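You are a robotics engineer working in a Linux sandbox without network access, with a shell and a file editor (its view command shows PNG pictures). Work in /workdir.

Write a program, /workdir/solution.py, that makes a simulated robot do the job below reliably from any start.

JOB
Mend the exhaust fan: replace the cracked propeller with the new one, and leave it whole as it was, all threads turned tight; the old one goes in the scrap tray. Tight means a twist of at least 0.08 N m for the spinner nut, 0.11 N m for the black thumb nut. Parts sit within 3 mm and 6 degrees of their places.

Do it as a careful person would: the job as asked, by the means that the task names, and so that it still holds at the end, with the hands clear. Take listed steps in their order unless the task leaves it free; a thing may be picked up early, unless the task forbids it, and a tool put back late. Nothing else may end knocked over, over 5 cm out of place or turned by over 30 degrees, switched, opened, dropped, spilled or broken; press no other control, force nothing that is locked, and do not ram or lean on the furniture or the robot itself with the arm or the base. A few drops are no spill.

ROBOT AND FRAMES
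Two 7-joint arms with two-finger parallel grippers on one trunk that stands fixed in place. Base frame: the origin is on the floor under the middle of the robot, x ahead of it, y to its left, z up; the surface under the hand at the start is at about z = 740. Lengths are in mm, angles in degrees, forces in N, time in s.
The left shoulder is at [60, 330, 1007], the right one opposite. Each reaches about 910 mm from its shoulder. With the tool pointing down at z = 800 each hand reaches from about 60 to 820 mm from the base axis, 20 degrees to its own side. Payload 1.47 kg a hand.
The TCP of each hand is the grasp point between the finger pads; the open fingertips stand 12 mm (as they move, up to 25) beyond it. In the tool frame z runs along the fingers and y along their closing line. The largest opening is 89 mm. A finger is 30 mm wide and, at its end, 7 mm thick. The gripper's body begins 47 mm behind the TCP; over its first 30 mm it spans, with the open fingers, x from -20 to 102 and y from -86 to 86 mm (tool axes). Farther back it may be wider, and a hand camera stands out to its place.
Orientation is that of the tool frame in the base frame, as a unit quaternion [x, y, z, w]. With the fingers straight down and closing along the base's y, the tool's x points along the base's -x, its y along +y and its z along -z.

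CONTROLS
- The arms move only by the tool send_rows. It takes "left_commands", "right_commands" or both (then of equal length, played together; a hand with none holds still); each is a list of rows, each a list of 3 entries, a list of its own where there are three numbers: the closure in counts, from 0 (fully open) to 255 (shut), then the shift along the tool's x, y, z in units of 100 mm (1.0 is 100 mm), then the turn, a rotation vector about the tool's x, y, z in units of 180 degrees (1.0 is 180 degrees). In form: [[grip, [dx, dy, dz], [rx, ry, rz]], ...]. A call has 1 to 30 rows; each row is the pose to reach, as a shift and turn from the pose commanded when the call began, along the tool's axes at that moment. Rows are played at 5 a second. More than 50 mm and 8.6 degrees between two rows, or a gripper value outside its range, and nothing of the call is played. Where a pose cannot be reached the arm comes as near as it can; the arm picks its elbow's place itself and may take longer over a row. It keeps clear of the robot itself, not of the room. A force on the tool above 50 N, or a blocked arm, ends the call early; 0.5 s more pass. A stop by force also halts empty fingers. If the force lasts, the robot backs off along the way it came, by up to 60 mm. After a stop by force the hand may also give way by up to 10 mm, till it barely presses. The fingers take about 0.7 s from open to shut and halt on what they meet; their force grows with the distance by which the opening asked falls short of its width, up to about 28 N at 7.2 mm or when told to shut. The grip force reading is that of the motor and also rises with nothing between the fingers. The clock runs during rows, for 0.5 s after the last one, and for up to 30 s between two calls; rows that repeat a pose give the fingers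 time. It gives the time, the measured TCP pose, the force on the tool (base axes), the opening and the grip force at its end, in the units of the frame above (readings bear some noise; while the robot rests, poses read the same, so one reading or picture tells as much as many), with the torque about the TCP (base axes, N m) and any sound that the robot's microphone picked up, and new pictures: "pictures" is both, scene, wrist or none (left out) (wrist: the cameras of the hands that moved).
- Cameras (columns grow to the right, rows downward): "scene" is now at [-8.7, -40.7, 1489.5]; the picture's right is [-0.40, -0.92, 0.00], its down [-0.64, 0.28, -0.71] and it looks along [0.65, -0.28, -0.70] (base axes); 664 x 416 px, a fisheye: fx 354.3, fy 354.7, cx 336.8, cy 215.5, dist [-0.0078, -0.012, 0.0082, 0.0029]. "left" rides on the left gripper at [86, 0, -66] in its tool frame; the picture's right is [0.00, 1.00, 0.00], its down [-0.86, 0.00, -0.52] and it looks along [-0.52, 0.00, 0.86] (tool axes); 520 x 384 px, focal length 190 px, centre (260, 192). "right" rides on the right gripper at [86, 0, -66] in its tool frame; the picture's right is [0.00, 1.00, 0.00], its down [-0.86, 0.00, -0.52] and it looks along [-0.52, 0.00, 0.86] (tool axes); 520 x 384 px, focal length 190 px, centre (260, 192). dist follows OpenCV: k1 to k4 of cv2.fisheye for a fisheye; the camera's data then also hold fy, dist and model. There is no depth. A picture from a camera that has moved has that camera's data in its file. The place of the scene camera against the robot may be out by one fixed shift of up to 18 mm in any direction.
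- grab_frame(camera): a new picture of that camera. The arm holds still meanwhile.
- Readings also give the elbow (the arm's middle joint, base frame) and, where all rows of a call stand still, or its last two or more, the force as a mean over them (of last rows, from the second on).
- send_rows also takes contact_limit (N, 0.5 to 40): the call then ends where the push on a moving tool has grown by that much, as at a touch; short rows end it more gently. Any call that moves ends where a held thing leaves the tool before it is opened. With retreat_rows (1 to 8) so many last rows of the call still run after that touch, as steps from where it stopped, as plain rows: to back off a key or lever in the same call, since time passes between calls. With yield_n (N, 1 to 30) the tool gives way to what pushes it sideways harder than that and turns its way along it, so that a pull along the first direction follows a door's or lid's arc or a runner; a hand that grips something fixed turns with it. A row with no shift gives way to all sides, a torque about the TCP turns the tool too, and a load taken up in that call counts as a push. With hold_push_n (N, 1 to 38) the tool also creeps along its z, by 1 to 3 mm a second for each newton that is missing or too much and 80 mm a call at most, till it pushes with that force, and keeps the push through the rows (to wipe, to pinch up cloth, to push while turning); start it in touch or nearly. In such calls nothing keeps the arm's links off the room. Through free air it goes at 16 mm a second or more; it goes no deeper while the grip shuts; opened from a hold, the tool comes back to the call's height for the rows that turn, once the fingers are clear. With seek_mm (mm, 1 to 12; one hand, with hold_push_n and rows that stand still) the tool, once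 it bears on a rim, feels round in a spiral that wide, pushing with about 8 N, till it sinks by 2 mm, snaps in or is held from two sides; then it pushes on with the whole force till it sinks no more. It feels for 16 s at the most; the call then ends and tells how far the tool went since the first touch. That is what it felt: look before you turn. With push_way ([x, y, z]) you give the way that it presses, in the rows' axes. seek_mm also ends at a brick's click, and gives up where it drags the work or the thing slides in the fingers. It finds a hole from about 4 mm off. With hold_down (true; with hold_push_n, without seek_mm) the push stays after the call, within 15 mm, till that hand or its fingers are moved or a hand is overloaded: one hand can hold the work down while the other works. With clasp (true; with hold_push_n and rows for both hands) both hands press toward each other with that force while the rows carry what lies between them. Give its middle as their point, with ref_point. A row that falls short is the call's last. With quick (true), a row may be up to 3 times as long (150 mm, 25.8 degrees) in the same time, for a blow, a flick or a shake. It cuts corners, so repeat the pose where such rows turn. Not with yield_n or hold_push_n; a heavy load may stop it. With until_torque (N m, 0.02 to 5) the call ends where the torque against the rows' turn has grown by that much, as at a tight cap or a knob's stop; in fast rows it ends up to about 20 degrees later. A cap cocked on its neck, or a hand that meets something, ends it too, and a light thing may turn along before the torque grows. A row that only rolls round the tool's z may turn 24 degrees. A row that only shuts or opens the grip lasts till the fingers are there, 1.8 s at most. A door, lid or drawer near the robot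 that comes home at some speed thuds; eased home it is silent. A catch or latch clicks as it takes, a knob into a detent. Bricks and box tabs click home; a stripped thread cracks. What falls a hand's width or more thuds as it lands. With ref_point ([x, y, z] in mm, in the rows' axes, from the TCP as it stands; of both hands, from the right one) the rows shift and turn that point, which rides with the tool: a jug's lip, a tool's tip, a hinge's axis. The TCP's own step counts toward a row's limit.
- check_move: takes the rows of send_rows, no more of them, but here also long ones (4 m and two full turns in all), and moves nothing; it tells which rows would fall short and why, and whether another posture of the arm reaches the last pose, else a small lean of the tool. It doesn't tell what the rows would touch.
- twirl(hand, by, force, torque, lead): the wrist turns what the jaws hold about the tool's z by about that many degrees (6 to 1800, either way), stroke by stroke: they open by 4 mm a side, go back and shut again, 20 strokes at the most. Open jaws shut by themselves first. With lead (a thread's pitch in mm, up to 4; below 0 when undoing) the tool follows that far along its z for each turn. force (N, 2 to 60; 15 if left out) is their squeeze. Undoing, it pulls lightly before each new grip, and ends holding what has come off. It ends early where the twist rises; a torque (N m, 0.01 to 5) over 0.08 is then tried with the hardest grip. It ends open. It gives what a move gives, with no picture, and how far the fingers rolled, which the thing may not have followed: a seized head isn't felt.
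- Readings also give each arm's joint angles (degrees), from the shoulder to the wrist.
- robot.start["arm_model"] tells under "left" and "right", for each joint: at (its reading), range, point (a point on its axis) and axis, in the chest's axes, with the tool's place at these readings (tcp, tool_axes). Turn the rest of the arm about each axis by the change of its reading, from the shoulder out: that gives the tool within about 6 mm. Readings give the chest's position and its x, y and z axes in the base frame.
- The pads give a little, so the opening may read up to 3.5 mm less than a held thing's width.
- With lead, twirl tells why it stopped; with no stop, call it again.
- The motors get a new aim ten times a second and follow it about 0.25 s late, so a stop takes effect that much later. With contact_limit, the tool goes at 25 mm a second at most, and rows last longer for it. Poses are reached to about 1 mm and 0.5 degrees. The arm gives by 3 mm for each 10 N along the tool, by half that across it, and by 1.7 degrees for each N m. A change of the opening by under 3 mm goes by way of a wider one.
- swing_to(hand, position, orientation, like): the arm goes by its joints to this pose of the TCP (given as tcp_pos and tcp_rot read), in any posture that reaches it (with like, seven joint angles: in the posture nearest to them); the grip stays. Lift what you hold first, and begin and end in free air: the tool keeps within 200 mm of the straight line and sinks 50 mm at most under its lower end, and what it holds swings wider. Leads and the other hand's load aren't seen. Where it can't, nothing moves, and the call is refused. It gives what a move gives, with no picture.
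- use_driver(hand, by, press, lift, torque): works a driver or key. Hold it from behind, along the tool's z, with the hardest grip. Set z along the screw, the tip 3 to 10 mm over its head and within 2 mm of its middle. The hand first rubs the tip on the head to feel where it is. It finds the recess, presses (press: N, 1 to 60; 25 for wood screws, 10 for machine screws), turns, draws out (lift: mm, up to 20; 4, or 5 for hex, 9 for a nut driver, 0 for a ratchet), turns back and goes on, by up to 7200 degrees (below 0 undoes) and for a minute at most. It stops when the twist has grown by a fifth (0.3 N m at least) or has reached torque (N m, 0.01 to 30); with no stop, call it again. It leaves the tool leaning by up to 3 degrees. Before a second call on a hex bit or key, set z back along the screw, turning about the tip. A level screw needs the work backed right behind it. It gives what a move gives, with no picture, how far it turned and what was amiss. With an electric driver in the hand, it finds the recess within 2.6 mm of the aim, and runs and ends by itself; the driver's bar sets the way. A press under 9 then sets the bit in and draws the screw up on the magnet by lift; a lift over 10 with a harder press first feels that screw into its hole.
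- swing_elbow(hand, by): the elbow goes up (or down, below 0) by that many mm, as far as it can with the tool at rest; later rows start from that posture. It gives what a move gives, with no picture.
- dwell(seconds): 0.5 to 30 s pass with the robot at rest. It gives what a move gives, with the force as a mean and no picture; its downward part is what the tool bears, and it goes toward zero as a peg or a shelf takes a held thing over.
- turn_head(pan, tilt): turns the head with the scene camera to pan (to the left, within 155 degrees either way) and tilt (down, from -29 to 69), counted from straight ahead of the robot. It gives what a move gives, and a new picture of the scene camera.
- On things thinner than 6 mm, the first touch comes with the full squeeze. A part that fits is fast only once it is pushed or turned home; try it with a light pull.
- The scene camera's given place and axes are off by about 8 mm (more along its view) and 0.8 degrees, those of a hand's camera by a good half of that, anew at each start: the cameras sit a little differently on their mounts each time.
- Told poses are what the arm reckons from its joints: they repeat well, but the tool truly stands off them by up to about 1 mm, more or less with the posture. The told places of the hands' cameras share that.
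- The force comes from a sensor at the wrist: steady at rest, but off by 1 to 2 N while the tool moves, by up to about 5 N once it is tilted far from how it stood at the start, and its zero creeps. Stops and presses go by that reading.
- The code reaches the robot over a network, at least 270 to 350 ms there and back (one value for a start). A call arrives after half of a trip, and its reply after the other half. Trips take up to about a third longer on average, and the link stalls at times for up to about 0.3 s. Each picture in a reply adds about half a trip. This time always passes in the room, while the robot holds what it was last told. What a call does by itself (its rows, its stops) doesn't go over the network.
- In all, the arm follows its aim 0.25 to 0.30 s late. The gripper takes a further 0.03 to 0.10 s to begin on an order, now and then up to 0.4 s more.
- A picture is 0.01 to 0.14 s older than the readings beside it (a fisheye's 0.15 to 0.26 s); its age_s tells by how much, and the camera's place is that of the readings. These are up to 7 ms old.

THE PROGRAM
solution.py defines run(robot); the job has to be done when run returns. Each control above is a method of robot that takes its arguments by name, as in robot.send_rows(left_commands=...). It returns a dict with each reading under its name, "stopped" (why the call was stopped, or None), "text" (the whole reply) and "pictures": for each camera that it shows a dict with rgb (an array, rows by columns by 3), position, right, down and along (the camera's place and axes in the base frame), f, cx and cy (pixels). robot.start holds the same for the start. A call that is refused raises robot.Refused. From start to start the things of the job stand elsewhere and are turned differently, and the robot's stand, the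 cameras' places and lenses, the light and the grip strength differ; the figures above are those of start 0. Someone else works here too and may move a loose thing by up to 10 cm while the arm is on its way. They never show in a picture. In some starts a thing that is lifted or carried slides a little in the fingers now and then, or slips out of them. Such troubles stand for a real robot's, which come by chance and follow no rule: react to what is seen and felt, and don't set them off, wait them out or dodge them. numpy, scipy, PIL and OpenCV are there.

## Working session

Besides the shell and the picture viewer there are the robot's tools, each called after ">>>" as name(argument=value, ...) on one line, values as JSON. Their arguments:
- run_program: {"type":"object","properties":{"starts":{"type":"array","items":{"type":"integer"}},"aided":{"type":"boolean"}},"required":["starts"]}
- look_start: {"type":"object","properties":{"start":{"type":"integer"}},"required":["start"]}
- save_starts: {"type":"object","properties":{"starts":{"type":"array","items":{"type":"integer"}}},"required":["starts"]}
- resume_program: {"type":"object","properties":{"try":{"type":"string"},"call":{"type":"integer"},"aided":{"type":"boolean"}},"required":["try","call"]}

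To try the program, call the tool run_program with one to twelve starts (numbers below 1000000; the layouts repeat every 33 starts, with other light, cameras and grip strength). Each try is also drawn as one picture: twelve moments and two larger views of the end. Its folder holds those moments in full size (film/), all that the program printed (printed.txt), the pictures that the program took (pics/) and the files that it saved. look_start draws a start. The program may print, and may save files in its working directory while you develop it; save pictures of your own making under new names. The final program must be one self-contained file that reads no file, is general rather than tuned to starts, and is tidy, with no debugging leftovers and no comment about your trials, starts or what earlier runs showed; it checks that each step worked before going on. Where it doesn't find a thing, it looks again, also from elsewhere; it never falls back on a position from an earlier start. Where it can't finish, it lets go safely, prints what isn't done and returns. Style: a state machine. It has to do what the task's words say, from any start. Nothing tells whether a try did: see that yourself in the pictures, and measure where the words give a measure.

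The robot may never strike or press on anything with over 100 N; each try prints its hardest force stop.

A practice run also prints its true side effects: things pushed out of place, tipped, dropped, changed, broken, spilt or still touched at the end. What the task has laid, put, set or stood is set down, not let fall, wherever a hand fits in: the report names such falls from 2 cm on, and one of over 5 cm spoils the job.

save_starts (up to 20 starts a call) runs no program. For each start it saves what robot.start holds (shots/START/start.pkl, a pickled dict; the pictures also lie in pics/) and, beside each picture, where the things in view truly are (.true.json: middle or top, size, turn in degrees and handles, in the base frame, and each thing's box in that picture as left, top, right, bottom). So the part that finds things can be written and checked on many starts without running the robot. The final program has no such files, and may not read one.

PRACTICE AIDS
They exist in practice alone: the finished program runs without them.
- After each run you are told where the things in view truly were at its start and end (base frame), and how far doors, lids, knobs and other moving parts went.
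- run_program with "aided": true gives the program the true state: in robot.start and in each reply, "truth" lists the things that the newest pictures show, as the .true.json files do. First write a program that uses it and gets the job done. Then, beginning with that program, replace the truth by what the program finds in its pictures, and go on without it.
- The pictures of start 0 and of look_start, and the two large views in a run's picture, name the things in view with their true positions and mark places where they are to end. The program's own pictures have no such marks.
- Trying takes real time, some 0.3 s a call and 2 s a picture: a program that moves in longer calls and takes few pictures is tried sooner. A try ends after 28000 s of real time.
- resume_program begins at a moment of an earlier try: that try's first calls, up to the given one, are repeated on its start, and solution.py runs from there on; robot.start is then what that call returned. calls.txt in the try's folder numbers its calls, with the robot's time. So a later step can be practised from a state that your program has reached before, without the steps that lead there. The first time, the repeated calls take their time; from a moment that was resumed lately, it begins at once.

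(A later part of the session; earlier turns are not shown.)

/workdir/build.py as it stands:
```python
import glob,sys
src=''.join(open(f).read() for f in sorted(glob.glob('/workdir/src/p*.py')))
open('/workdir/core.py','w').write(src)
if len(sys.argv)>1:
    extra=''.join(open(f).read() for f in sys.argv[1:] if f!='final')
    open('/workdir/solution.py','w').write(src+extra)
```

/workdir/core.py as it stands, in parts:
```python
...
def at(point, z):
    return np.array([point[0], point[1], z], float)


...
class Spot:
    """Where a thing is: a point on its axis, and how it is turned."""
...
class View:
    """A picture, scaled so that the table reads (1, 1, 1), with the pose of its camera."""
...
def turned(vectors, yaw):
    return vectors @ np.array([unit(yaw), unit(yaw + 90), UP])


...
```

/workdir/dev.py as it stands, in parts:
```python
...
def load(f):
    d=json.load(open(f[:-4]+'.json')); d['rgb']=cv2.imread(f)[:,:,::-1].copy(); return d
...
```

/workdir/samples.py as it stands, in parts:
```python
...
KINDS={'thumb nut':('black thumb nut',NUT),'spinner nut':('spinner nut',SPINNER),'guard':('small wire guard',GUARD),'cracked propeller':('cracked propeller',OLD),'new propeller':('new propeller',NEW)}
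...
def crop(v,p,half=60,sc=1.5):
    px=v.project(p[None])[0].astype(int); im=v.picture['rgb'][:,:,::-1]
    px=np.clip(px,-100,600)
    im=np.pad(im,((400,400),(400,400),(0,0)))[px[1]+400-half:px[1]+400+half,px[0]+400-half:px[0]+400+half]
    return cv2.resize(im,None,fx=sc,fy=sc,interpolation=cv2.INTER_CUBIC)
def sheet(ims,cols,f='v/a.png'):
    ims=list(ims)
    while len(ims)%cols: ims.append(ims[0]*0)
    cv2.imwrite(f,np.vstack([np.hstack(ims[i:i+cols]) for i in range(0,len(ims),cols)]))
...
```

```bash
cd /workdir; sed -n 330,660p src/p4_job.py
```

```text
            arm.move(ready, ready.raised(-14))
            free_force = arm.force[2]
            touched = arm.feel(level - 8, creep=13)
            if arm.pose.tip[2] > level - 1.8:
                arm.seek()
            if arm.pose.tip[2] < level - 1.8 and (touched if kind.pitch else self.push_home(arm)):
                return free_force
            arm.move(arm.pose.at_height(ready.tip[2]), step=8)
        raise Trouble(f"the {kind.name} does not go on")

    @staticmethod
    def push_home(arm):
        """Lower the entered part to its seat. False if it sticks on the way."""
        level = arm.hold.part.kind.seat + arm.hold.hang
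        for attempt in range(4):
            if attempt > 1:
                arm.seek()
            arm.feel(level - 5, creep=10)
            if arm.pose.tip[2] < level + 2.5:
                return True
        return False

    @staticmethod
    def check_hold(arm, view):
        """See whether the part still sits in the fingers as it was taken."""
        hold, pose = arm.hold, arm.measured(arm.pose)
        part, foot = hold.part, pose.tip - hold.hang * UP
        seen = fit_part(view, part.kind, foot, 12)
        if seen is not None and apart(seen, foot) > 3 and part.shifts < 2:
            part.shifts += 1
            raise Trouble(f"the {part.kind.name} has shifted in the fingers")
        tabs = part.kind is GUARD and fit_tabs(view, foot)
        if tabs:
            hold.twist += wrap(tabs.yaw - pose.yaw - hold.twist, 180)

    # ---- threads

    def turning_lean(self, arm, part):
        """The lean with which the arm can turn this nut on its seat."""
        tip = at(self.seat(part), OVER_FAN + 5)
        return next((lean for lean in (0.0, 22.0) if arm.reaches(Pose(tip, arm.facing(tip) + half_stroke(lean), lean))), 32.0)

    def nut_foot(self, part):
        """The foot point of a nut that is more or less screwed on."""
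        return self.seat(part) + UP * part.kind.pitch * np.clip(part.undone, 0, THREAD_TURN) / 360

    def unscrew(self, arm, part):
        """From above a nut, undo it stroke by stroke and lift it off."""
        kind, facing, swing = part.kind, arm.facing(self.seat(part)), half_stroke(arm.pose.lean)
        arm.turn_freely(facing - swing, kind.open_grip)
        free_force = arm.force[2]
        self.grasp(arm, kind, self.nut_foot(part), arm.pose)
        part.tight, part.undone = False, max(part.undone, 0.0)
        hang = arm.pose.tip[2] - self.nut_foot(part)[2]
        for _ in range(math.ceil((THREAD_TURN + 900) / (2 * swing))):
            part.undone += 2 * swing
            steps = arm.turning(Pose(self.nut_foot(part) + hang * UP, facing + swing, arm.pose.lean), SHUT)
            if part.undone < THREAD_TURN - 500:
                arm.play(steps)
            elif not arm.tugs(steps, free_force) and self.lift_off(arm, part, Spot(self.nut_foot(part))):
                return
            self.check_grip(arm, kind)
            arm.turn_freely(facing - swing, kind.open_grip)
            free_force = arm.force[2]
        raise Trouble(f"the {kind.name} does not come off")

    def start_thread(self, arm, part, free_force):
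        """Turn the offered nut on with a light push, till it holds against a pull."""
        kind, sunk, swing = part.kind, arm.pose, half_stroke(arm.pose.lean)
        self.leave(arm, Place.FAN)
        part.undone = THREAD_TURN
        for press in np.linspace(0.7, 2.2, math.ceil(400 / swing)):
            goal = sunk.raised(-kind.pitch * swing / 180).turned_to(sunk.yaw - 2 * swing)
            arm.pose = sunk.raised(-press)
            if arm.tugs(arm.turning(goal.raised(-press), SHUT, None if sunk.lean else 15.0), free_force):
                arm.pose = goal
                part.undone -= 2 * swing
                return
            self.check_grip(arm, kind)
            arm.move(goal.at_height(sunk.tip[2]), step=1.5)
            arm.turn_freely(sunk.yaw, kind.open_grip)
            free_force = arm.force[2]
            arm.set_grip(SHUT)
        raise Trouble(f"the {kind.name} does not take the thread")

    def run_down(self, arm, part):
        """Screw a started nut down stroke by stroke, and tighten it when the twist comes."""
        kind, swing = part.kind, half_stroke(arm.pose.lean)
        first = arm.facing(arm.pose.tip) + swing
        lowest = self.gripping(kind, self.seat(part), arm.pose).tip[2]
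        snug = False
        while part.undone > -1200:
            arm.turn_freely(first, kind.open_grip)
            if snug and self.tighten(arm, part):
                break
            start, near = arm.pose, part.undone < 800
            goal = start.at_height(max(lowest, start.tip[2] - kind.pitch * swing / 180)).turned_to(first - 2 * swing)
            steps = arm.turning(goal, SHUT, 10.0 if near and not start.lean else None)
            snug = arm.play(steps, until_torque=0.11 if near else 0.2)
            self.check_grip(arm, kind)
            part.undone -= start.yaw - arm.pose.yaw
            arm.pose = start.toward(goal, (start.yaw - arm.pose.yaw) / (start.yaw - goal.yaw))
        arm.set_grip(kind.open_grip)
        arm.move(arm.pose.raised(10), arm.pose.at_height(OVER_FAN + 8))
        if not -1200 < part.undone < 700:
            raise Trouble(f"the {kind.name} did not get tight at its seat")
        part.tight = True

    def tighten(self, arm, part):
        """Turn a nut on in short steps and read the twist at rest. True if it is well past tight, False if it runs free."""
        zero, wanted, twists = arm.twist, 1.7 * part.kind.tight, [0.0]
        arm.set_grip(SHUT)
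        while len(twists) < 12 and min(twists[-2:]) < wanted:
            by = 2.0 if twists[-1] >= wanted else 6.0
            steps = arm.turning(arm.pose.turned_to(arm.pose.yaw - by), SHUT, 3.0)
            arm.play(steps + steps[-1:])
            self.check_grip(arm, part.kind)
            part.undone -= by
            twists.append(arm.twist - zero)
            if len(twists) > 4 and max(twists[-2:]) < 0.04:
                break
        return min(twists[-2:]) > 1.3 * part.kind.tight

    def take_off_nut(self, part):
        if part.place is Place.FAN:
            arm = self.arm_for(self.seat(part))
            lean = self.turning_lean(arm, part)
            arm.grip = part.kind.open_grip
            self.hover(arm, lambda: Pose(at(self.seat(part), OVER_FAN + 5), arm.facing(self.seat(part)), lean))
            self.unscrew(arm, part)
            self.put_aside(arm)

    def put_on_nut(self, part):
        """Screw a nut on; one that was left half on is first taken off again."""
        if not part.tight:
            self.take_off_nut(part)
            arm = self.arm_for(self.seat(part), part.spot.point)
            self.pick(arm, part, self.turning_lean(arm, part))
            free_force = self.offer(arm, lambda: arm.facing(self.seat(part)), half_stroke(arm.pose.lean))
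            self.start_thread(arm, part, free_force)
            self.run_down(arm, part)

    # ---- the states

    def survey(self):
        for arm in self.arms:
            arm.park()
        for pan, tilt in ((-8, 52), (-30, 45), (15, 45)):
            view = self.scene(pan, tilt)
            rough = spot_fan(view, WORK_AREA, 420)
            if rough:
                break
        else:
            raise Trouble("the fan is nowhere to be seen")
        self.fan = rough
        views = self.calibrate(self.left)
        shift = self.fan.point - rough.point
        if np.linalg.norm(shift) < 40:
            self.scene_shift, view.position = self.scene_shift + shift, view.position + shift
        along, across = (sum(nut_share(seen, stud) for seen in views for stud in studs(Spot(self.fan.point, self.fan.yaw + turn)))
                         for turn in (0, 90))
        if max(along, across) < 1.5:
            raise Trouble("no thumb nuts show on the fan")
        self.fan.yaw += 90 * (across > along)
        self.tray = spot_tray(view, WORK_AREA, 480, 0.3)
        propeller = spot_part(view, NEW, WORK_AREA, 480)
        self.new.spot = None if propeller is None else Spot(propeller)
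        return State.NUTS_OFF

    def nuts_off(self):
        for nut in self.nuts:
            self.take_off_nut(nut)
        return State.GUARD_OFF

    def guard_off(self):
        if self.guard.place is Place.FAN:
            arm = self.arm_for(self.fan.point)
            lean = arm.lean_for([at(self.fan.point, OVER_FAN + 25)], 45)
            self.take_off(arm, self.guard, lean, lambda: arm.nearest_yaw(self.fan.point, self.fan.yaw - 90, 180))
            self.put_aside(arm)
        return State.SPINNER_OFF

    def spinner_off(self):
        if self.blades is None:
            arm = self.arm_for(self.fan.point)
            view = self.hover(arm, lambda: arm.viewpoint(self.fan.point, 200, slant=8))
            self.blades = blade_yaw(view, OLD, self.seat(self.old)) - self.fan.yaw
        self.take_off_nut(self.spinner)
        return State.SCRAP

    def scrap(self):
        arm = self.arm_for(self.tray.point if self.tray else self.right.shoulder)
        self.locate_tray(arm)
        points = [self.tray.point] + [self.fan.point] * (self.old.place is Place.FAN)
        lean = arm.lean_for([at(point, OVER_FAN + 25) for point in points])
        if self.old.place is Place.FAN:
            self.take_off(arm, self.old, lean, lambda: arm.facing(self.fan.point))
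        else:
            self.pick(arm, self.old, lean)
        over = Pose(at(self.tray.point, OVER_TABLE + 20 + arm.hold.hang), arm.facing(self.tray.point), arm.pose.lean)
        found = fit_tray(self.look_from(arm, over), self.tray)
        if found is None and self.setbacks[State.SCRAP] < 2:
            raise Trouble("the scrap tray is not where it was")
        self.set_down(arm, (found or self.tray).point, Place.TRAY)
        self.locate_tray(arm)
        if apart(self.old.spot.point, self.tray.point) > 30:
            raise Trouble("the cracked propeller does not show in the tray")
        return State.PROPELLER_ON

    def propeller_on(self):
        def yaw_for():
            return arm.nearest_yaw(self.fan.point, self.fan.yaw + self.blades - arm.hold.twist, 90)

        def yaws_for(spot):
            yaw = arm.nearest_yaw(spot.point, spot.yaw - self.fan.yaw - self.blades + arm.facing(self.fan.point), 90)
            return [yaw, yaw - 90, yaw + 90]

        arm = self.arm_for(self.new.spot.point if self.new.spot else self.right.shoulder)
        self.pick(arm, self.new, arm.lean_for([at(self.fan.point, OVER_FAN + 25)]), yaws_for)
        self.offer(arm, yaw_for)
        self.let_go(arm, Place.FAN)
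        return State.SPINNER_ON

    def spinner_on(self):
        self.put_on_nut(self.spinner)
        return State.GUARD_ON

    def guard_on(self):
        def yaws_for(spot):
            yaw = spot.yaw - self.fan.yaw + arm.nearest_yaw(self.fan.point, self.fan.yaw - 90, 180)
            return [arm.nearest_yaw(spot.point, yaw + flip, 360) for flip in (0, 180)]

        arm = self.arm_for(self.fan.point, self.guard.spot.point)
        self.pick(arm, self.guard, arm.lean_for([at(self.fan.point, OVER_FAN + 25)], 45), yaws_for)
        self.offer(arm, lambda: arm.nearest_yaw(self.fan.point, self.fan.yaw - arm.hold.twist, 180))
        self.let_go(arm, Place.FAN)
        return State.NUTS_ON

    def nuts_on(self):
        for nut in self.nuts:
            self.put_on_nut(nut)
        return State.INSPECT

    def inspect(self):
        arm = self.arm_for(self.fan.point)
        view = self.hover(arm, lambda: arm.viewpoint(self.fan.point, 230, arm.nearest_yaw(self.fan.point, self.fan.yaw - 90, 180)))
        arm.park()
        knob = fit_part(view, GUARD, self.seat(self.guard))
        if knob is None or apart(knob, self.fan.point) > 3:
            raise Trouble("the guard does not show at its place")
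        if min(nut_share(view, stud) for stud in studs(self.fan)) < 0.5:
            raise Trouble("a thumb nut does not show on its stud")
        if view.share(blue, self.seat(self.new) + NEW.mark + 55 * CIRCLE) < 0.05:
            raise Trouble("the new propeller does not show under the guard")
        return State.DONE

    def recover(self):
        """Empty the hands, and find what has been dropped; then the interrupted state starts again."""
        for arm in self.arms:
            if arm.hold:
                arm.move(arm.pose.at_height(max(arm.pose.tip[2], self.clear_height(arm))), step=15, may_fall_short=True)
                self.put_aside(arm)
            elif not arm.parked:
                arm.set_grip(min(arm.grip, grip_for(max(arm.opening, NUT.width) + 11)))
        for part in self.parts:
            if part.place is Place.LOST:
                self.retrieve(part)
        for arm in self.arms:
            arm.park()
        return self.task

    def clear_height(self, arm):
        over_fan = off_plate(self.fan, arm.pose.tip) < arm.hold.part.kind.span + 30
        return arm.hold.hang + (OVER_FAN if over_fan else OVER_TABLE)

    def retrieve(self, part):
        """Find a dropped part; if it is needed again and lies on something, take it and put it on the table."""
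        arm = self.arm_for(part.spot.point)
        self.locate(arm, part)
        if part.spot.point[2] > TABLE_Z + 1 and part is not self.old:
            self.pick(arm, part)
            self.put_aside(arm)
        part.place = Place.TABLE

    def abandon(self):
        """Let go safely, clear the hands away and tell what is left to do."""
        for arm in self.arms:
            for release in (self.put_aside, self.lower):
                if arm.hold:
                    with suppress(Trouble, self.robot.Refused):
                        release(arm)
            with suppress(Trouble, self.robot.Refused):
                arm.park()
        states = list(State)
        print("Not done:", "; ".join(state.value for state in states[states.index(self.task):states.index(State.DONE)]))
        self.task = State.ABANDON
        return State.DONE

    def lower(self, arm):
        """Set the held part down on whatever is under it."""
        arm.feel(TABLE_Z + arm.hold.hang - 6, creep=60)
        self.let_go(arm, Place.LOST)

    def step(self, state):
        """Carry out one state and give the next."""
        if state not in (State.RECOVER, State.ABANDON):
            self.task = state
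        try:
            return getattr(self, state.name.lower())()
        except (Trouble, self.robot.Refused) as trouble:
            print(f"Setback, trying to {state.value}: {trouble}")
            self.setbacks[self.task] += 1
            return State.RECOVER if self.setbacks[self.task] <= MOST_SETBACKS else State.ABANDON


def run(robot):
    job, state = Job(robot), State.SURVEY
    while state is not State.DONE:
        state = job.step(state)
    if job.task is State.INSPECT:
        print("The fan is mended.")
```

```bash
cd /workdir; cat devlog.py; echo ------; cat ex8.py; echo ------; cat samples.py; echo -----; cat mk_samples.py; echo ----; cat dev.py; echo ---; cat show.py lg.sh tl.sh; ls -la /tmp/*.pkl; df -h /workdir /tmp; free -g
```

```text
# ===== development logging (not part of the final program)
import pickle, sys, traceback, time as _time
_LOG = open('log.txt', 'w')
_N = {'calls': 0, 'clock': 0.0}
def L(*a):
    print(f"{_N['calls']:4d} {_N['clock']:6.1f}", *a, file=_LOG); _LOG.flush()
def _r(x, n=1):
    if isinstance(x, Spot): return f"({_r(x.point, n)} {_r(x.yaw)})"
    if isinstance(x, Pose): return f"<{_r(x.tip, n)} {x.yaw:.1f} {x.lean:.0f}>"
    if isinstance(x, np.ndarray): return '[' + ' '.join(f'{v:.{n}f}' for v in x.ravel()) + ']'
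    if isinstance(x, (Kind,)): return x.name
    if isinstance(x, Part): return x.kind.name + ('' if x.stud is None else str(x.stud))
    if isinstance(x, Arm): return x.name
    if isinstance(x, float): return f'{x:.2f}'
    if isinstance(x, (tuple, list)): return '(' + ','.join(_r(v, n) for v in x[:4]) + ')'
    if isinstance(x, View): return 'view'
    if callable(x): return 'f'
    return str(x)
_SHORT = {'black thumb nut': 'nut', 'small wire guard': 'guard', 'spinner nut': 'spin', 'cracked propeller': 'old', 'new propeller': 'new', 'exhaust fan': 'fan', 'scrap': 'tray'}
class _Robot:
    def __init__(s, r): s._r = r; s.start = r.start; s.Refused = r.Refused
    def __getattr__(s, name):
        f = getattr(s._r, name)
        def g(**kw):
            _N['calls'] += 1
            try: r = f(**kw)
            except s.Refused as e:
                L('REFUSED', name, e); raise
            _N['clock'] = r.get('clock', _N['clock'])
            if r.get('pictures') and r.get('truth'):
                L('    truth', '; '.join(f"{_SHORT.get(t['name'], t['name'])} {' '.join('%g' % v for v in t.get('centre', t.get('top')))} y{t.get('yaw')}" + (f" TILT{t['tilt']}" if t.get('tilt') else '') for t in r['truth'] if t['name'] in _SHORT))
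            if name != 'send_rows': L(name, [l for l in r['text'].split('\n') if not l.startswith(('clock', 'left_', 'right_', 'chest', 'head'))][:2] if name != 'turn_head' else '')
            return r
        return g
_play = Arm.play
def _logged_play(s, steps, may_fall_short=False, **o):
    if len(steps) > 30: return _play(s, steps, may_fall_short, **o)
    who = sys._getframe(1).f_code.co_name
    try: return _play(s, steps, may_fall_short, **o)
    finally:
        r, h = s.reply, s.name
        extra = [l for l in r['text'].split('\n') if not l.startswith(('clock', 'left_', 'right_', 'chest', 'head', 'pict')) and 'joints allow' not in l]
        m = s.measured(steps[-1][1])
        L(f"  {who} {h[0]} n{len(steps)} {_r(m)} e{_r(m.tip - steps[-1][1].tip)} F{_r(np.array(r[h + '_wrist_force']))} Tz{s.twist:.3f} w{s.opening} J1/7={r[h + '_joint angles'][0]:.0f}/{r[h + '_joint angles'][6]:.0f}", str(extra).replace('; the commanded pose is now the measured one', '') if extra else '')
Arm.play = _logged_play
_VIEWS = {}
_look = Arm.look
def _logged_look(s, *p):
    v = _look(s, *p)
    _VIEWS[_N['calls']] = dict(arm=s.name, position=v.position, axes=v.axes, told=(v.told_position, v.told_axes), grey=v.grey, pose=(s.pose.tip, s.pose.yaw, s.pose.lean), tcp=(s.position, s.rotation.as_quat()), truth=s.reply.get('truth'), hold=s.hold and (s.hold.part.kind.name, s.hold.hang, s.hold.twist))
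    pickle.dump(_VIEWS, open('views.pkl', 'wb'))
    return v
Arm.look = _logged_look
def _wrap_fn(name):
    f = globals()[name]
    def g(*a, **k):
        r = f(*a, **k); L(f"    {name}({', '.join(_r(x) for x in a[1:])}) -> {_r(r, 2)}"); return r
    globals()[name] = g
for _n in ('find_fan', 'find_part', 'fit_tray', 'nut_share', 'calibrate', 'find_tray', 'spot_tray', 'free_place', 'blade_yaw', 'fit_tabs'): _wrap_fn(_n)
_fit_part = fit_part
def fit_part(view, kind, foot, *a):
    r = _fit_part(view, kind, foot, *a)
    who = sys._getframe(1).f_code.co_name
    if who not in ('<listcomp>', 'find_part'): L(f"    fit_part[{who}]({kind.name}, {_r(foot)}) -> {None if r is None else _r((r - foot)[:2], 2)}")
    return r
_share = View.share
def _logged_share(s, colour, points):
    r = _share(s, colour, points)
    if colour is blue: L('    blue', _r(r))
    return r
View.share = _logged_share
def _wrap_m(name):
    f = getattr(Job, name)
    def g(s, *a, **k):
        L(f"{name.upper()} {' '.join(_r(x) for x in a)}")
        try: return f(s, *a, **k)
        except Exception as e:
            if not getattr(e, 'seen', False):
                e.seen = True; L('TROUBLE', name, repr(e))
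                if not isinstance(e, Trouble): L(traceback.format_exc())
            raise
    setattr(Job, name, g)
for _n in list(Job.__dict__):
    if _n in ('survey', 'nuts_off', 'guard_off', 'spinner_off', 'scrap', 'propeller_on', 'spinner_on', 'guard_on', 'nuts_on', 'inspect', 'unscrew', 'pick', 'set_down', 'offer', 'start_thread', 'run_down', 'grasp', 'locate', 'recover', 'retrieve', 'abandon', 'tighten', 'take_off'): _wrap_m(_n)
_run = run
def run(robot):
    try: _run(_Robot(robot))
    except Exception as e: L(traceback.format_exc()); print('CRASH', repr(e)[:200])
    print('calls', _N['calls'], 'clock', _N['clock'])
------

# ===== experiment: drop parts at random places and take pictures of them
import random
TN = {'thumb nut': 'black thumb nut', 'guard': 'small wire guard'}
def run(robot):
    robot = _Robot(robot)
    rnd = random.Random(int(abs(robot.start['left_tcp_pos'][0] * 1000 + robot.start['right_tcp_pos'][1] * 77)))
    job = Job(robot); job.survey()
    known = []
    def where(arm, part, near):
        T = [np.array(t['centre'], float) for t in arm.reply.get('truth') or [] if t['name'] == TN.get(part.kind.name, part.kind.name)]
        T = [t for t in T if part.kind is not NUT or all(np.linalg.norm(t - k) > 6 for k in known + [job.seat(n) + 6 * UP for n in job.nuts if n.place is Place.FAN])]
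        return min(T, key=lambda t: apart(t, near)) if T else None
    def pictures(part, near):
        arm = job.arm_for(near); found = None
        for turn in (0, -90, 90):
            job.look_at(arm, at(near, TABLE_Z), 290, yaw=arm.facing(near) + turn, slant=18)
            L('WIDE', part.kind.name)
            t = where(arm, part, near); found = found if t is None else t
        if found is None: L('UNSEEN', part.kind.name); return near
        if part.kind is NUT: known.append(found)
        guess = found - part.kind.mark * (part.kind is not GUARD) - 15 * UP * (part.kind is GUARD)
        arm = job.arm_for(guess)
        for aside, slant in ((-50, 12), (50, 12), (0, 30)):
            job.look_at(arm, guess, 175 + 0.5 * part.kind.span, aside, slant=slant)
        L('SAMPLE', part.kind.name, _r(found))
        return found
    def dropper(lo, hi, toward=None, leans=(0,)):
        def drop(arm):
            part = arm.hold.part
            goal = toward if toward is not None else job.fan.point + [-260, 70 * arm.side, 0]
            d = unit(bearing(goal - arm.pose.tip) + rnd.uniform(-35, 35))
            point = arm.pose.tip + rnd.uniform(lo, hi) * d
            lean = max(arm.pose.lean, rnd.choice(leans), arm.lean_for([at(point, 870)]))
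            pose = Pose(at(point, OVER_FAN + arm.hold.hang), arm.facing(point) if part.kind is not GUARD else arm.pose.yaw, lean)
            arm.move(*job.route(arm, pose))
            arm.hold = None
            g = grip_for(part.kind.width + 14)
            arm.play([(g, replace(pose, tip=pose.tip + i * rnd.uniform(0, 8) * d)) for i in (0, 1)] + [(g, replace(pose, tip=pose.tip + 10 * d))] * 2)
            part.place, part.spot = Place.LOST, Spot(at(point, TABLE_Z))
            L('DROPPED', part.kind.name, _r(point - job.fan.point), lean)
            part.spot.point = pictures(part, point)
        return drop
    normal = job.put_aside
    try:
        job.put_aside = dropper(0, 70, leans=(0, 0, 45)); job.take_off_nut(job.nuts[0])
        job.put_aside = dropper(0, 210, leans=(0, 0, 45)); job.take_off_nut(job.nuts[1])
        if rnd.random() < 0.4:
            job.put_aside = dropper(10, 190); job.guard_off()
        else:
            job.put_aside = normal; job.guard_off()
            job.put_aside = dropper(5, 95); job.spinner_off()
            arm = job.arm_for(job.tray.point)
            lean = arm.lean_for([at(job.fan.point, OVER_FAN + 25)])
            job.take_off(arm, job.old, lean, lambda: arm.facing(job.fan.point))
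            dropper(15, 170, job.tray.point)(arm)
            pictures(job.spinner, job.spinner.spot.point)
    except Exception as e:
        L(traceback.format_exc()); print('END', repr(e)[:100])
------
from dev import *; import core
from core import *
KINDS={'thumb nut':('black thumb nut',NUT),'spinner nut':('spinner nut',SPINNER),'guard':('small wire guard',GUARD),'cracked propeller':('cracked propeller',OLD),'new propeller':('new propeller',NEW)}
def samples(runs=None):
    out=[]
    for run in runs or sorted(r[5:] for r in glob.glob('runs/015_*')):
        A=looks(run); wide=[]; drop=None
        for l in open(f'runs/{run}/log.txt'):
            c=int(l.split()[0]) if l.split() and l.split()[0].isdigit() else None
            if ' WIDE ' in l: wide.append(c)
            if ' DROPPED ' in l: drop=l.split('[')[1].strip()
            if ' UNSEEN ' in l: print(run,l.strip(),drop); wide=[]
            m=re.search(r'SAMPLE (.*?) \[(.*)\]',l)
            if m:
                tn,kind=KINDS[m[1]]; p=np.array([float(x) for x in m[2].split()])
                ks=[k for k in A if k<=c][-3:]
                T=[t for k in wide+ks for t in A[k][1]['truth'] if t['name']==tn and np.linalg.norm(np.array(t['centre'])-p)<8]
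                F=[t for k in ks for t in A[k][1]['truth'] if t['name']=='exhaust fan']
                fan=Spot(at(F[0]['centre'],802),F[0]['yaw']+225) if F else None
                out.append(dict(run=run,kind=kind,truth=T[-1],p=np.array(T[-1]['centre']),ks=ks,views=[A[k][0] for k in ks],wide=[A[k][0] for k in wide],fan=fan,drop=drop,infos=[A[k][1] for k in ks])); wide=[]
    return out
def crop(v,p,half=60,sc=1.5):
    px=v.project(p[None])[0].astype(int); im=v.picture['rgb'][:,:,::-1]
    px=np.clip(px,-100,600)
    im=np.pad(im,((400,400),(400,400),(0,0)))[px[1]+400-half:px[1]+400+half,px[0]+400-half:px[0]+400+half]
    return cv2.resize(im,None,fx=sc,fy=sc,interpolation=cv2.INTER_CUBIC)
def sheet(ims,cols,f='v/a.png'):
    ims=list(ims)
    while len(ims)%cols: ims.append(ims[0]*0)
    cv2.imwrite(f,np.vstack([np.hstack(ims[i:i+cols]) for i in range(0,len(ims),cols)]))
if __name__=='__main__':
    S=samples(); pickle.dump(S,open('/tmp/S.pkl','wb')); ims=[]
    for i,s in enumerate(S):
        rel=s['p']-at(s['fan'].point,0) if s['fan'] else None
        print(i,s['run'][4:],s['kind'].name,'drop',s['drop'],'-> rel',rel,'tilt',s['truth'].get('tilt'),'off',round(off_plate(s['fan'],s['p'])) if s['fan'] else None)
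        if s['kind'].pitch and off_plate(s['fan'],s['p'])<45:
            for v in s['views']:
                im=crop(v,s['p'],40,2); cv2.putText(im,str(i),(4,16),0,0.55,(0,0,255),2); ims.append(im)
    sheet(ims,12)
-----
from samples import *
S=samples()
def nat(run,ks,name):
    A=looks(run); tn,kind=KINDS[name]
    T=[t for t in A[ks[-1]][1]['truth'] if t['name']==tn and t.get('tilt',0)>5] or [t for t in A[ks[-1]][1]['truth'] if t['name']==tn]
    F=[t for t in A[ks[-1]][1]['truth'] if t['name']=='exhaust fan']
    S.append(dict(run=run,kind=kind,truth=T[0],p=np.array(T[0]['centre']),ks=ks,views=[A[k][0] for k in ks],wide=[],fan=Spot(at(F[0]['centre'],802),135) if F else None,drop='nat'))
nat('014_start3',[283,284],'thumb nut'); nat('014_start3',[292,293],'thumb nut'); nat('014_start14',[306,307],'thumb nut'); nat('014_start14',[310,311],'thumb nut')
nat('014_start11',[128,129,130],'spinner nut'); nat('014_start11',[159,160],'cracked propeller'); nat('014_start11',[174,175],'cracked propeller'); nat('013_start0',[123,124],'cracked propeller'); nat('013_start24',[144,145],'cracked propeller')
pickle.dump(S,open('/tmp/S.pkl','wb'))
# normal pairs
N=[]
for run in sorted(r[5:] for r in glob.glob('runs/014_*')):
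    A=looks(run); n=0
    for l in open(f'runs/{run}/log.txt'):
        m=re.match(r'\s*(\d+).*find_part\((.*?), \[(.*?)\], 40, (.*)\) -> \(',l)
        if m:
            c=int(m[1]); tn,kind=KINDS[m[2]]; guess=np.array([float(x) for x in m[3].split()])
            if c-1 not in A: continue
            T=[t for t in A[c][1]['truth'] if t['name']==tn]
            if not T: continue
            t=min(T,key=lambda t:apart(np.array(t['centre']),guess))
            if t.get('tilt',0)>1 or t['centre'][2]>760: continue
            N.append(dict(run=run,kind=kind,truth=t,p=np.array(t['centre']),ks=[c-1,c],views=[A[c-1][0],A[c][0]],wide=[],fan=None,guess=guess))
pickle.dump(N,open('/tmp/N.pkl','wb')); print(len(S),len(N))
# single views: held, pre-grasp, after set-down
H=[]
for run in sorted(r[5:] for r in glob.glob('runs/014_*')):
    A=looks(run)
    for l in open(f'runs/{run}/log.txt'):
        m=re.match(r'\s*(\d+).*fit_part\[(\w+)\]\((.*?), \[(.*?)\]\) -> (.*)',l)
        if m and m[2]!='inspect':
            c=int(m[1]); tn,kind=KINDS[m[3]]; guess=np.array([float(x) for x in m[4].split()])
            T=[t for t in A[c][1]['truth'] if t['name']==tn]
            if not T: continue
            t=min(T,key=lambda t:apart(np.array(t['centre']),guess))
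            if t.get('tilt',0)>3: continue
            H.append(dict(run=run,k=c,who=m[2],kind=kind,foot=guess,view=A[c][0],p=np.array(t['centre']),old=m[5],lean=A[c][1]['pose'][2]))
pickle.dump(H,open('/tmp/H.pkl','wb')); print(len(H))
----
import json,glob,pickle,numpy as np,cv2
def load(f):
    d=json.load(open(f[:-4]+'.json')); d['rgb']=cv2.imread(f)[:,:,::-1].copy(); return d
def truth(s):
    T={}
    for f in glob.glob(f'shots/{s%33}/pics/*.true.json'):
        for t in json.load(open(f))['things']: T.setdefault(t['name'],t)
    return T
def pics(run,cam): return sorted(glob.glob(f'runs/{run}/pics/*_{cam}.png'))
S12=[0,1,2,6,7,9,17,19,23,24,26,30]
import re
MOUNT=np.array([[0,1,0],[-.856,0,-.517],[-.517,0,.856]])
def views10(s,h):
    import core
    L=[l for l in open(f'runs/010_start{s}/printed.txt') if l.startswith('play') and f' {h} ' in l]
    out=[]
    for f,l in zip(pics(f'010_start{s}',h)[1:],L):
        d=load(f); p=np.array(eval(re.search(r' p=(\[.*?\])',l).group(1)))
        R=np.array([d['right'],d['down'],d['along']]).T@MOUNT
        out.append(core.View(d,position=p+R@[86.4,0,-66]))
    return out

def looks(run):
    """{call: (View, info, file)} for the logged hand pictures of a run"""
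    import core
    V=pickle.load(open(f'runs/{run}/views.pkl','rb')); out={}
    for h in ('left','right'):
        fs=[(f,json.load(open(f[:-4]+'.json'))) for f in pics(run,h)]
        for c,v in V.items():
            if v['arm']!=h: continue
            best=min(fs,key=lambda x: np.linalg.norm(np.array(x[1]['position'])-v['told'][0])+100*np.abs(np.array([x[1][k] for k in('right','down','along')])-v['told'][1]).sum()+0.001*abs(int(x[0].split('/')[-1].split('_')[0])-c))
            d=load(best[0]); w=core.View(d,*v['told'],v['grey']); w.position,w.axes=v['position'],v['axes']
            if 'opening' in v: w.opening=v['opening']
            out[c]=(w,v,best[0])
    return dict(sorted(out.items()))
def tr(info,name): return [np.array(t.get('centre',t.get('top')),float) for t in (info['truth'] or []) if t['name']==name]
---
from dev import *; import core,sys
from core import *
# t19 run:call[:x0,y0,x1,y1] ...
sc=float(sys.argv[1]); cols=int(sys.argv[2]); ims=[]; C={}
for a in sys.argv[3:]:
    run,ks,*crop=a.split(':')
    if run not in C: C[run]=looks(run)
    for k in map(int,ks.split(',')):
        v,i,f=C[run][k]; im=cv2.imread(f)
        if crop:
            c=[int(x) for x in crop[0].split(',')]; im=im[c[1]:c[3],c[0]:c[2]]
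        im=cv2.resize(im,None,fx=sc,fy=sc,interpolation=cv2.INTER_CUBIC); cv2.putText(im,f'{run[4:]}:{k}',(4,16),0,0.55,(0,0,255),2); ims.append(im)
H=max(i.shape[0] for i in ims);W=max(i.shape[1] for i in ims)
ims=[np.pad(i,((0,H-i.shape[0]),(0,W-i.shape[1]),(0,0))) for i in ims]
while len(ims)%cols: ims.append(ims[0]*0)
cv2.imwrite('v/a.png',np.vstack([np.hstack(ims[i:i+cols]) for i in range(0,len(ims),cols)]))
#!/bin/bash
# lg.sh run from to [t]  -> log lines of calls from..to
f=runs/$1/log.txt
if [ "$4" = t ]; then cat $f; else grep -v "    truth" $f; fi | awk -v a=$2 -v b=$3 '$1+0>=a && $1+0<=b' | sed -e 's/the force on the tool changed by as much as was asked/CONTACT/; s/the torque grew by the amount asked/TORQUE/; s/ ([a-z]* hand)//; s/stopped in row/row/; s/; the commanded pose is now the measured one//' | sed -e "s/'stops so far[^']*',\? \?//; s/; the commanded pose now lies.*//; s/ \[\]$//" | cut -c1-${W:-210}
#!/bin/bash
# tl.sh run from to name -> log with truth for one name only
W=400 ./lg.sh $1 $2 $3 t | python3 -c "
import sys,re
n='$4'.split(',')
last=None
for l in sys.stdin:
    l=l.rstrip()
    if '    truth' in l:
        h,t=l.split('truth'); s='; '.join(x.strip() for x in t.split(';') if x.strip().split(' ')[0] in n)
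        if s!=last: print(h+'T '+s)
        last=s
    elif not re.search('free_place|turn_head|swing_to',l): print(re.sub(r' J1/7=\S+| e\[.*?\]','',l)[:${W:-170}])
"
-rw-r--r-- 1 agent agent 647150430 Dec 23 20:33 /tmp/H.pkl
-rw-r--r-- 1 agent agent 455399329 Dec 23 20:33 /tmp/N.pkl
-rw-r--r-- 1 agent agent    456405 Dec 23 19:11 /tmp/R.pkl
-rw-r--r-- 1 agent agent 686335599 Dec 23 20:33 /tmp/S.pkl
Filesystem      Size  Used Avail Use% Mounted on
/dev/vda        252G  4.9G   77G   6% /
/dev/vda        252G  4.9G   77G   6% /
               total        used        free      shared  buff/cache   available
Mem:               3           0           2           0           1           3
Swap:              0           0           0
```

```bash
cd /workdir; cat > pk.py <<'EOF'
# light pickles: views without their float pictures
import pickle,core,numpy as np
from samples import *
def strip(name):
    D=pickle.load(open(f'/tmp/{name}.pkl','rb'))
    for s in D:
        s['kind']=s['kind'].name; s.pop('infos',None)
        for v in s.get('views',[])+s.get('wide',[])+([s['view']] if 'view' in s else []): v.__dict__.pop('rgb',None)
        if s.get('fan'): s['fan']=(s['fan'].point,s['fan'].yaw)
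    pickle.dump(D,open(f'/workdir/v/{name}.pkl','wb'))
def get(name):
    D=pickle.load(open(f'/workdir/v/{name}.pkl','rb'))
    for s in D:
        s['kind']=KINDS[s['kind']][1]
        if s.get('fan'): s['fan']=Spot(*s['fan'])
    return D
def live(v):
    w=View(v.picture,v.told_position,v.told_axes,v.grey); w.position,w.axes=v.position,v.axes; return w
if __name__=='__main__':
    for n in 'SNH': strip(n)
EOF
python3 build.py; python3 pk.py; ls -la v/*.pkl; rm /tmp/[SNH].pkl
cat > t22.py <<'EOF'
from pk import *
S=get('S'); ims=[]
for i,s in enumerate(S):
    rel=turned(s['p']-at(s['fan'].point,0),-s['fan'].yaw-45) if s['fan'] else s['p']
    print(i,s['run'],s['kind'].name[:7],np.round(rel),'tilt',s['truth'].get('tilt'),len(s['views']))
    if s['kind'].pitch:
        for v in s['views'][:2]:
            im=crop(v,s['p'],30,2.4); cv2.putText(im,str(i),(4,16),0,0.55,(0,0,255),2); ims.append(im)
sheet(ims,10)
EOF
python3 t22.py
```

```text
-rw-r--r-- 1 agent agent 129568320 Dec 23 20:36 v/H.pkl
-rw-r--r-- 1 agent agent  91174779 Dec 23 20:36 v/N.pkl
-rw-r--r-- 1 agent agent 137341138 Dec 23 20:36 v/S.pkl
0 015_start1 thumb n [128. -80. 746.] tilt 0 3
1 015_start12 thumb n [254. -80. 746.] tilt 180 3
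2 015_start12 thumb n [-75.  71. 810.] tilt 0 3
3 015_start12 guard [ 65.  29. 817.] tilt 1 3
4 015_start17 thumb n [140. -94. 750.] tilt 90 3
5 015_start17 thumb n [-71. 132. 746.] tilt 0 3
6 015_start17 spinner [ 13.  59. 752.] tilt 24 3
7 015_start17 cracked [ 24. 146. 782.] tilt 28 3
8 015_start17 spinner [ 13.  59. 752.] tilt 24 3
9 015_start2 thumb n [101. -61. 808.] tilt 180 3
10 015_start2 thumb n [ 93.  52. 808.] tilt 0 3
11 015_start2 guard [ 34.   2. 824.] tilt 4 3
12 015_start20 thumb n [ 275. -103.  746.] tilt 180 3
13 015_start20 thumb n [ -1.  13. 838.] tilt 0 3
14 015_start20 guard [132.  52. 794.] tilt 28 3
15 015_start4 thumb n [ 92. -24. 750.] tilt 90 3
16 015_start4 thumb n [-74. 135. 746.] tilt 0 3
17 015_start4 guard [101.  11. 817.] tilt 0 3
18 015_start5 thumb n [102. -79. 808.] tilt 0 3
19 015_start5 thumb n [-130.  117.  746.] tilt 0 3
20 015_start5 spinner [ 66. -58. 810.] tilt 0 3
21 015_start5 cracked [ -0.  31. 811.] tilt 3 3
22 015_start5 spinner [ 66. -58. 810.] tilt 0 3
23 015_start6 thumb n [144. -61. 746.] tilt 0 3
24 015_start6 thumb n [-24.  95. 808.] tilt 0 3
25 015_start6 spinner [ 64. -25. 752.] tilt 90 3
26 015_start7 thumb n [125. -55. 746.] tilt 0 3
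27 015_start8 thumb n [106. -59. 746.] tilt 0 3
28 015_start8 thumb n [ 39. 131. 746.] tilt 0 3
29 015_start8 guard [ 51.   0. 817.] tilt 0 3
30 015_start9 thumb n [141. -71. 746.] tilt 0 3
31 015_start9 thumb n [ 92.  37. 808.] tilt 0 3
32 015_start9 spinner [ 30. -46. 752.] tilt 90 3
33 015_start9 cracked [-17. 156. 780.] tilt 26 3
34 015_start9 spinner [ 30. -46. 752.] tilt 90 3
35 014_start3 thumb n [295. 112. 750.] tilt 90 2
36 014_start3 thumb n [295. 112. 750.] tilt 90 2
37 014_start14 thumb n [160. 135. 750.] tilt 90 2
38 014_start14 thumb n [160. 135. 750.] tilt 90 2
39 014_start11 spinner [ 242. -254.  748.] tilt 180 3
40 014_start11 cracked [-17.  23. 797.] tilt 25 2
41 014_start11 cracked [-16.  18. 795.] tilt 25 2
42 013_start0 cracked [-20.  28. 797.] tilt 25 2
43 013_start24 cracked [  0.   0. 780.] tilt 0 2
```

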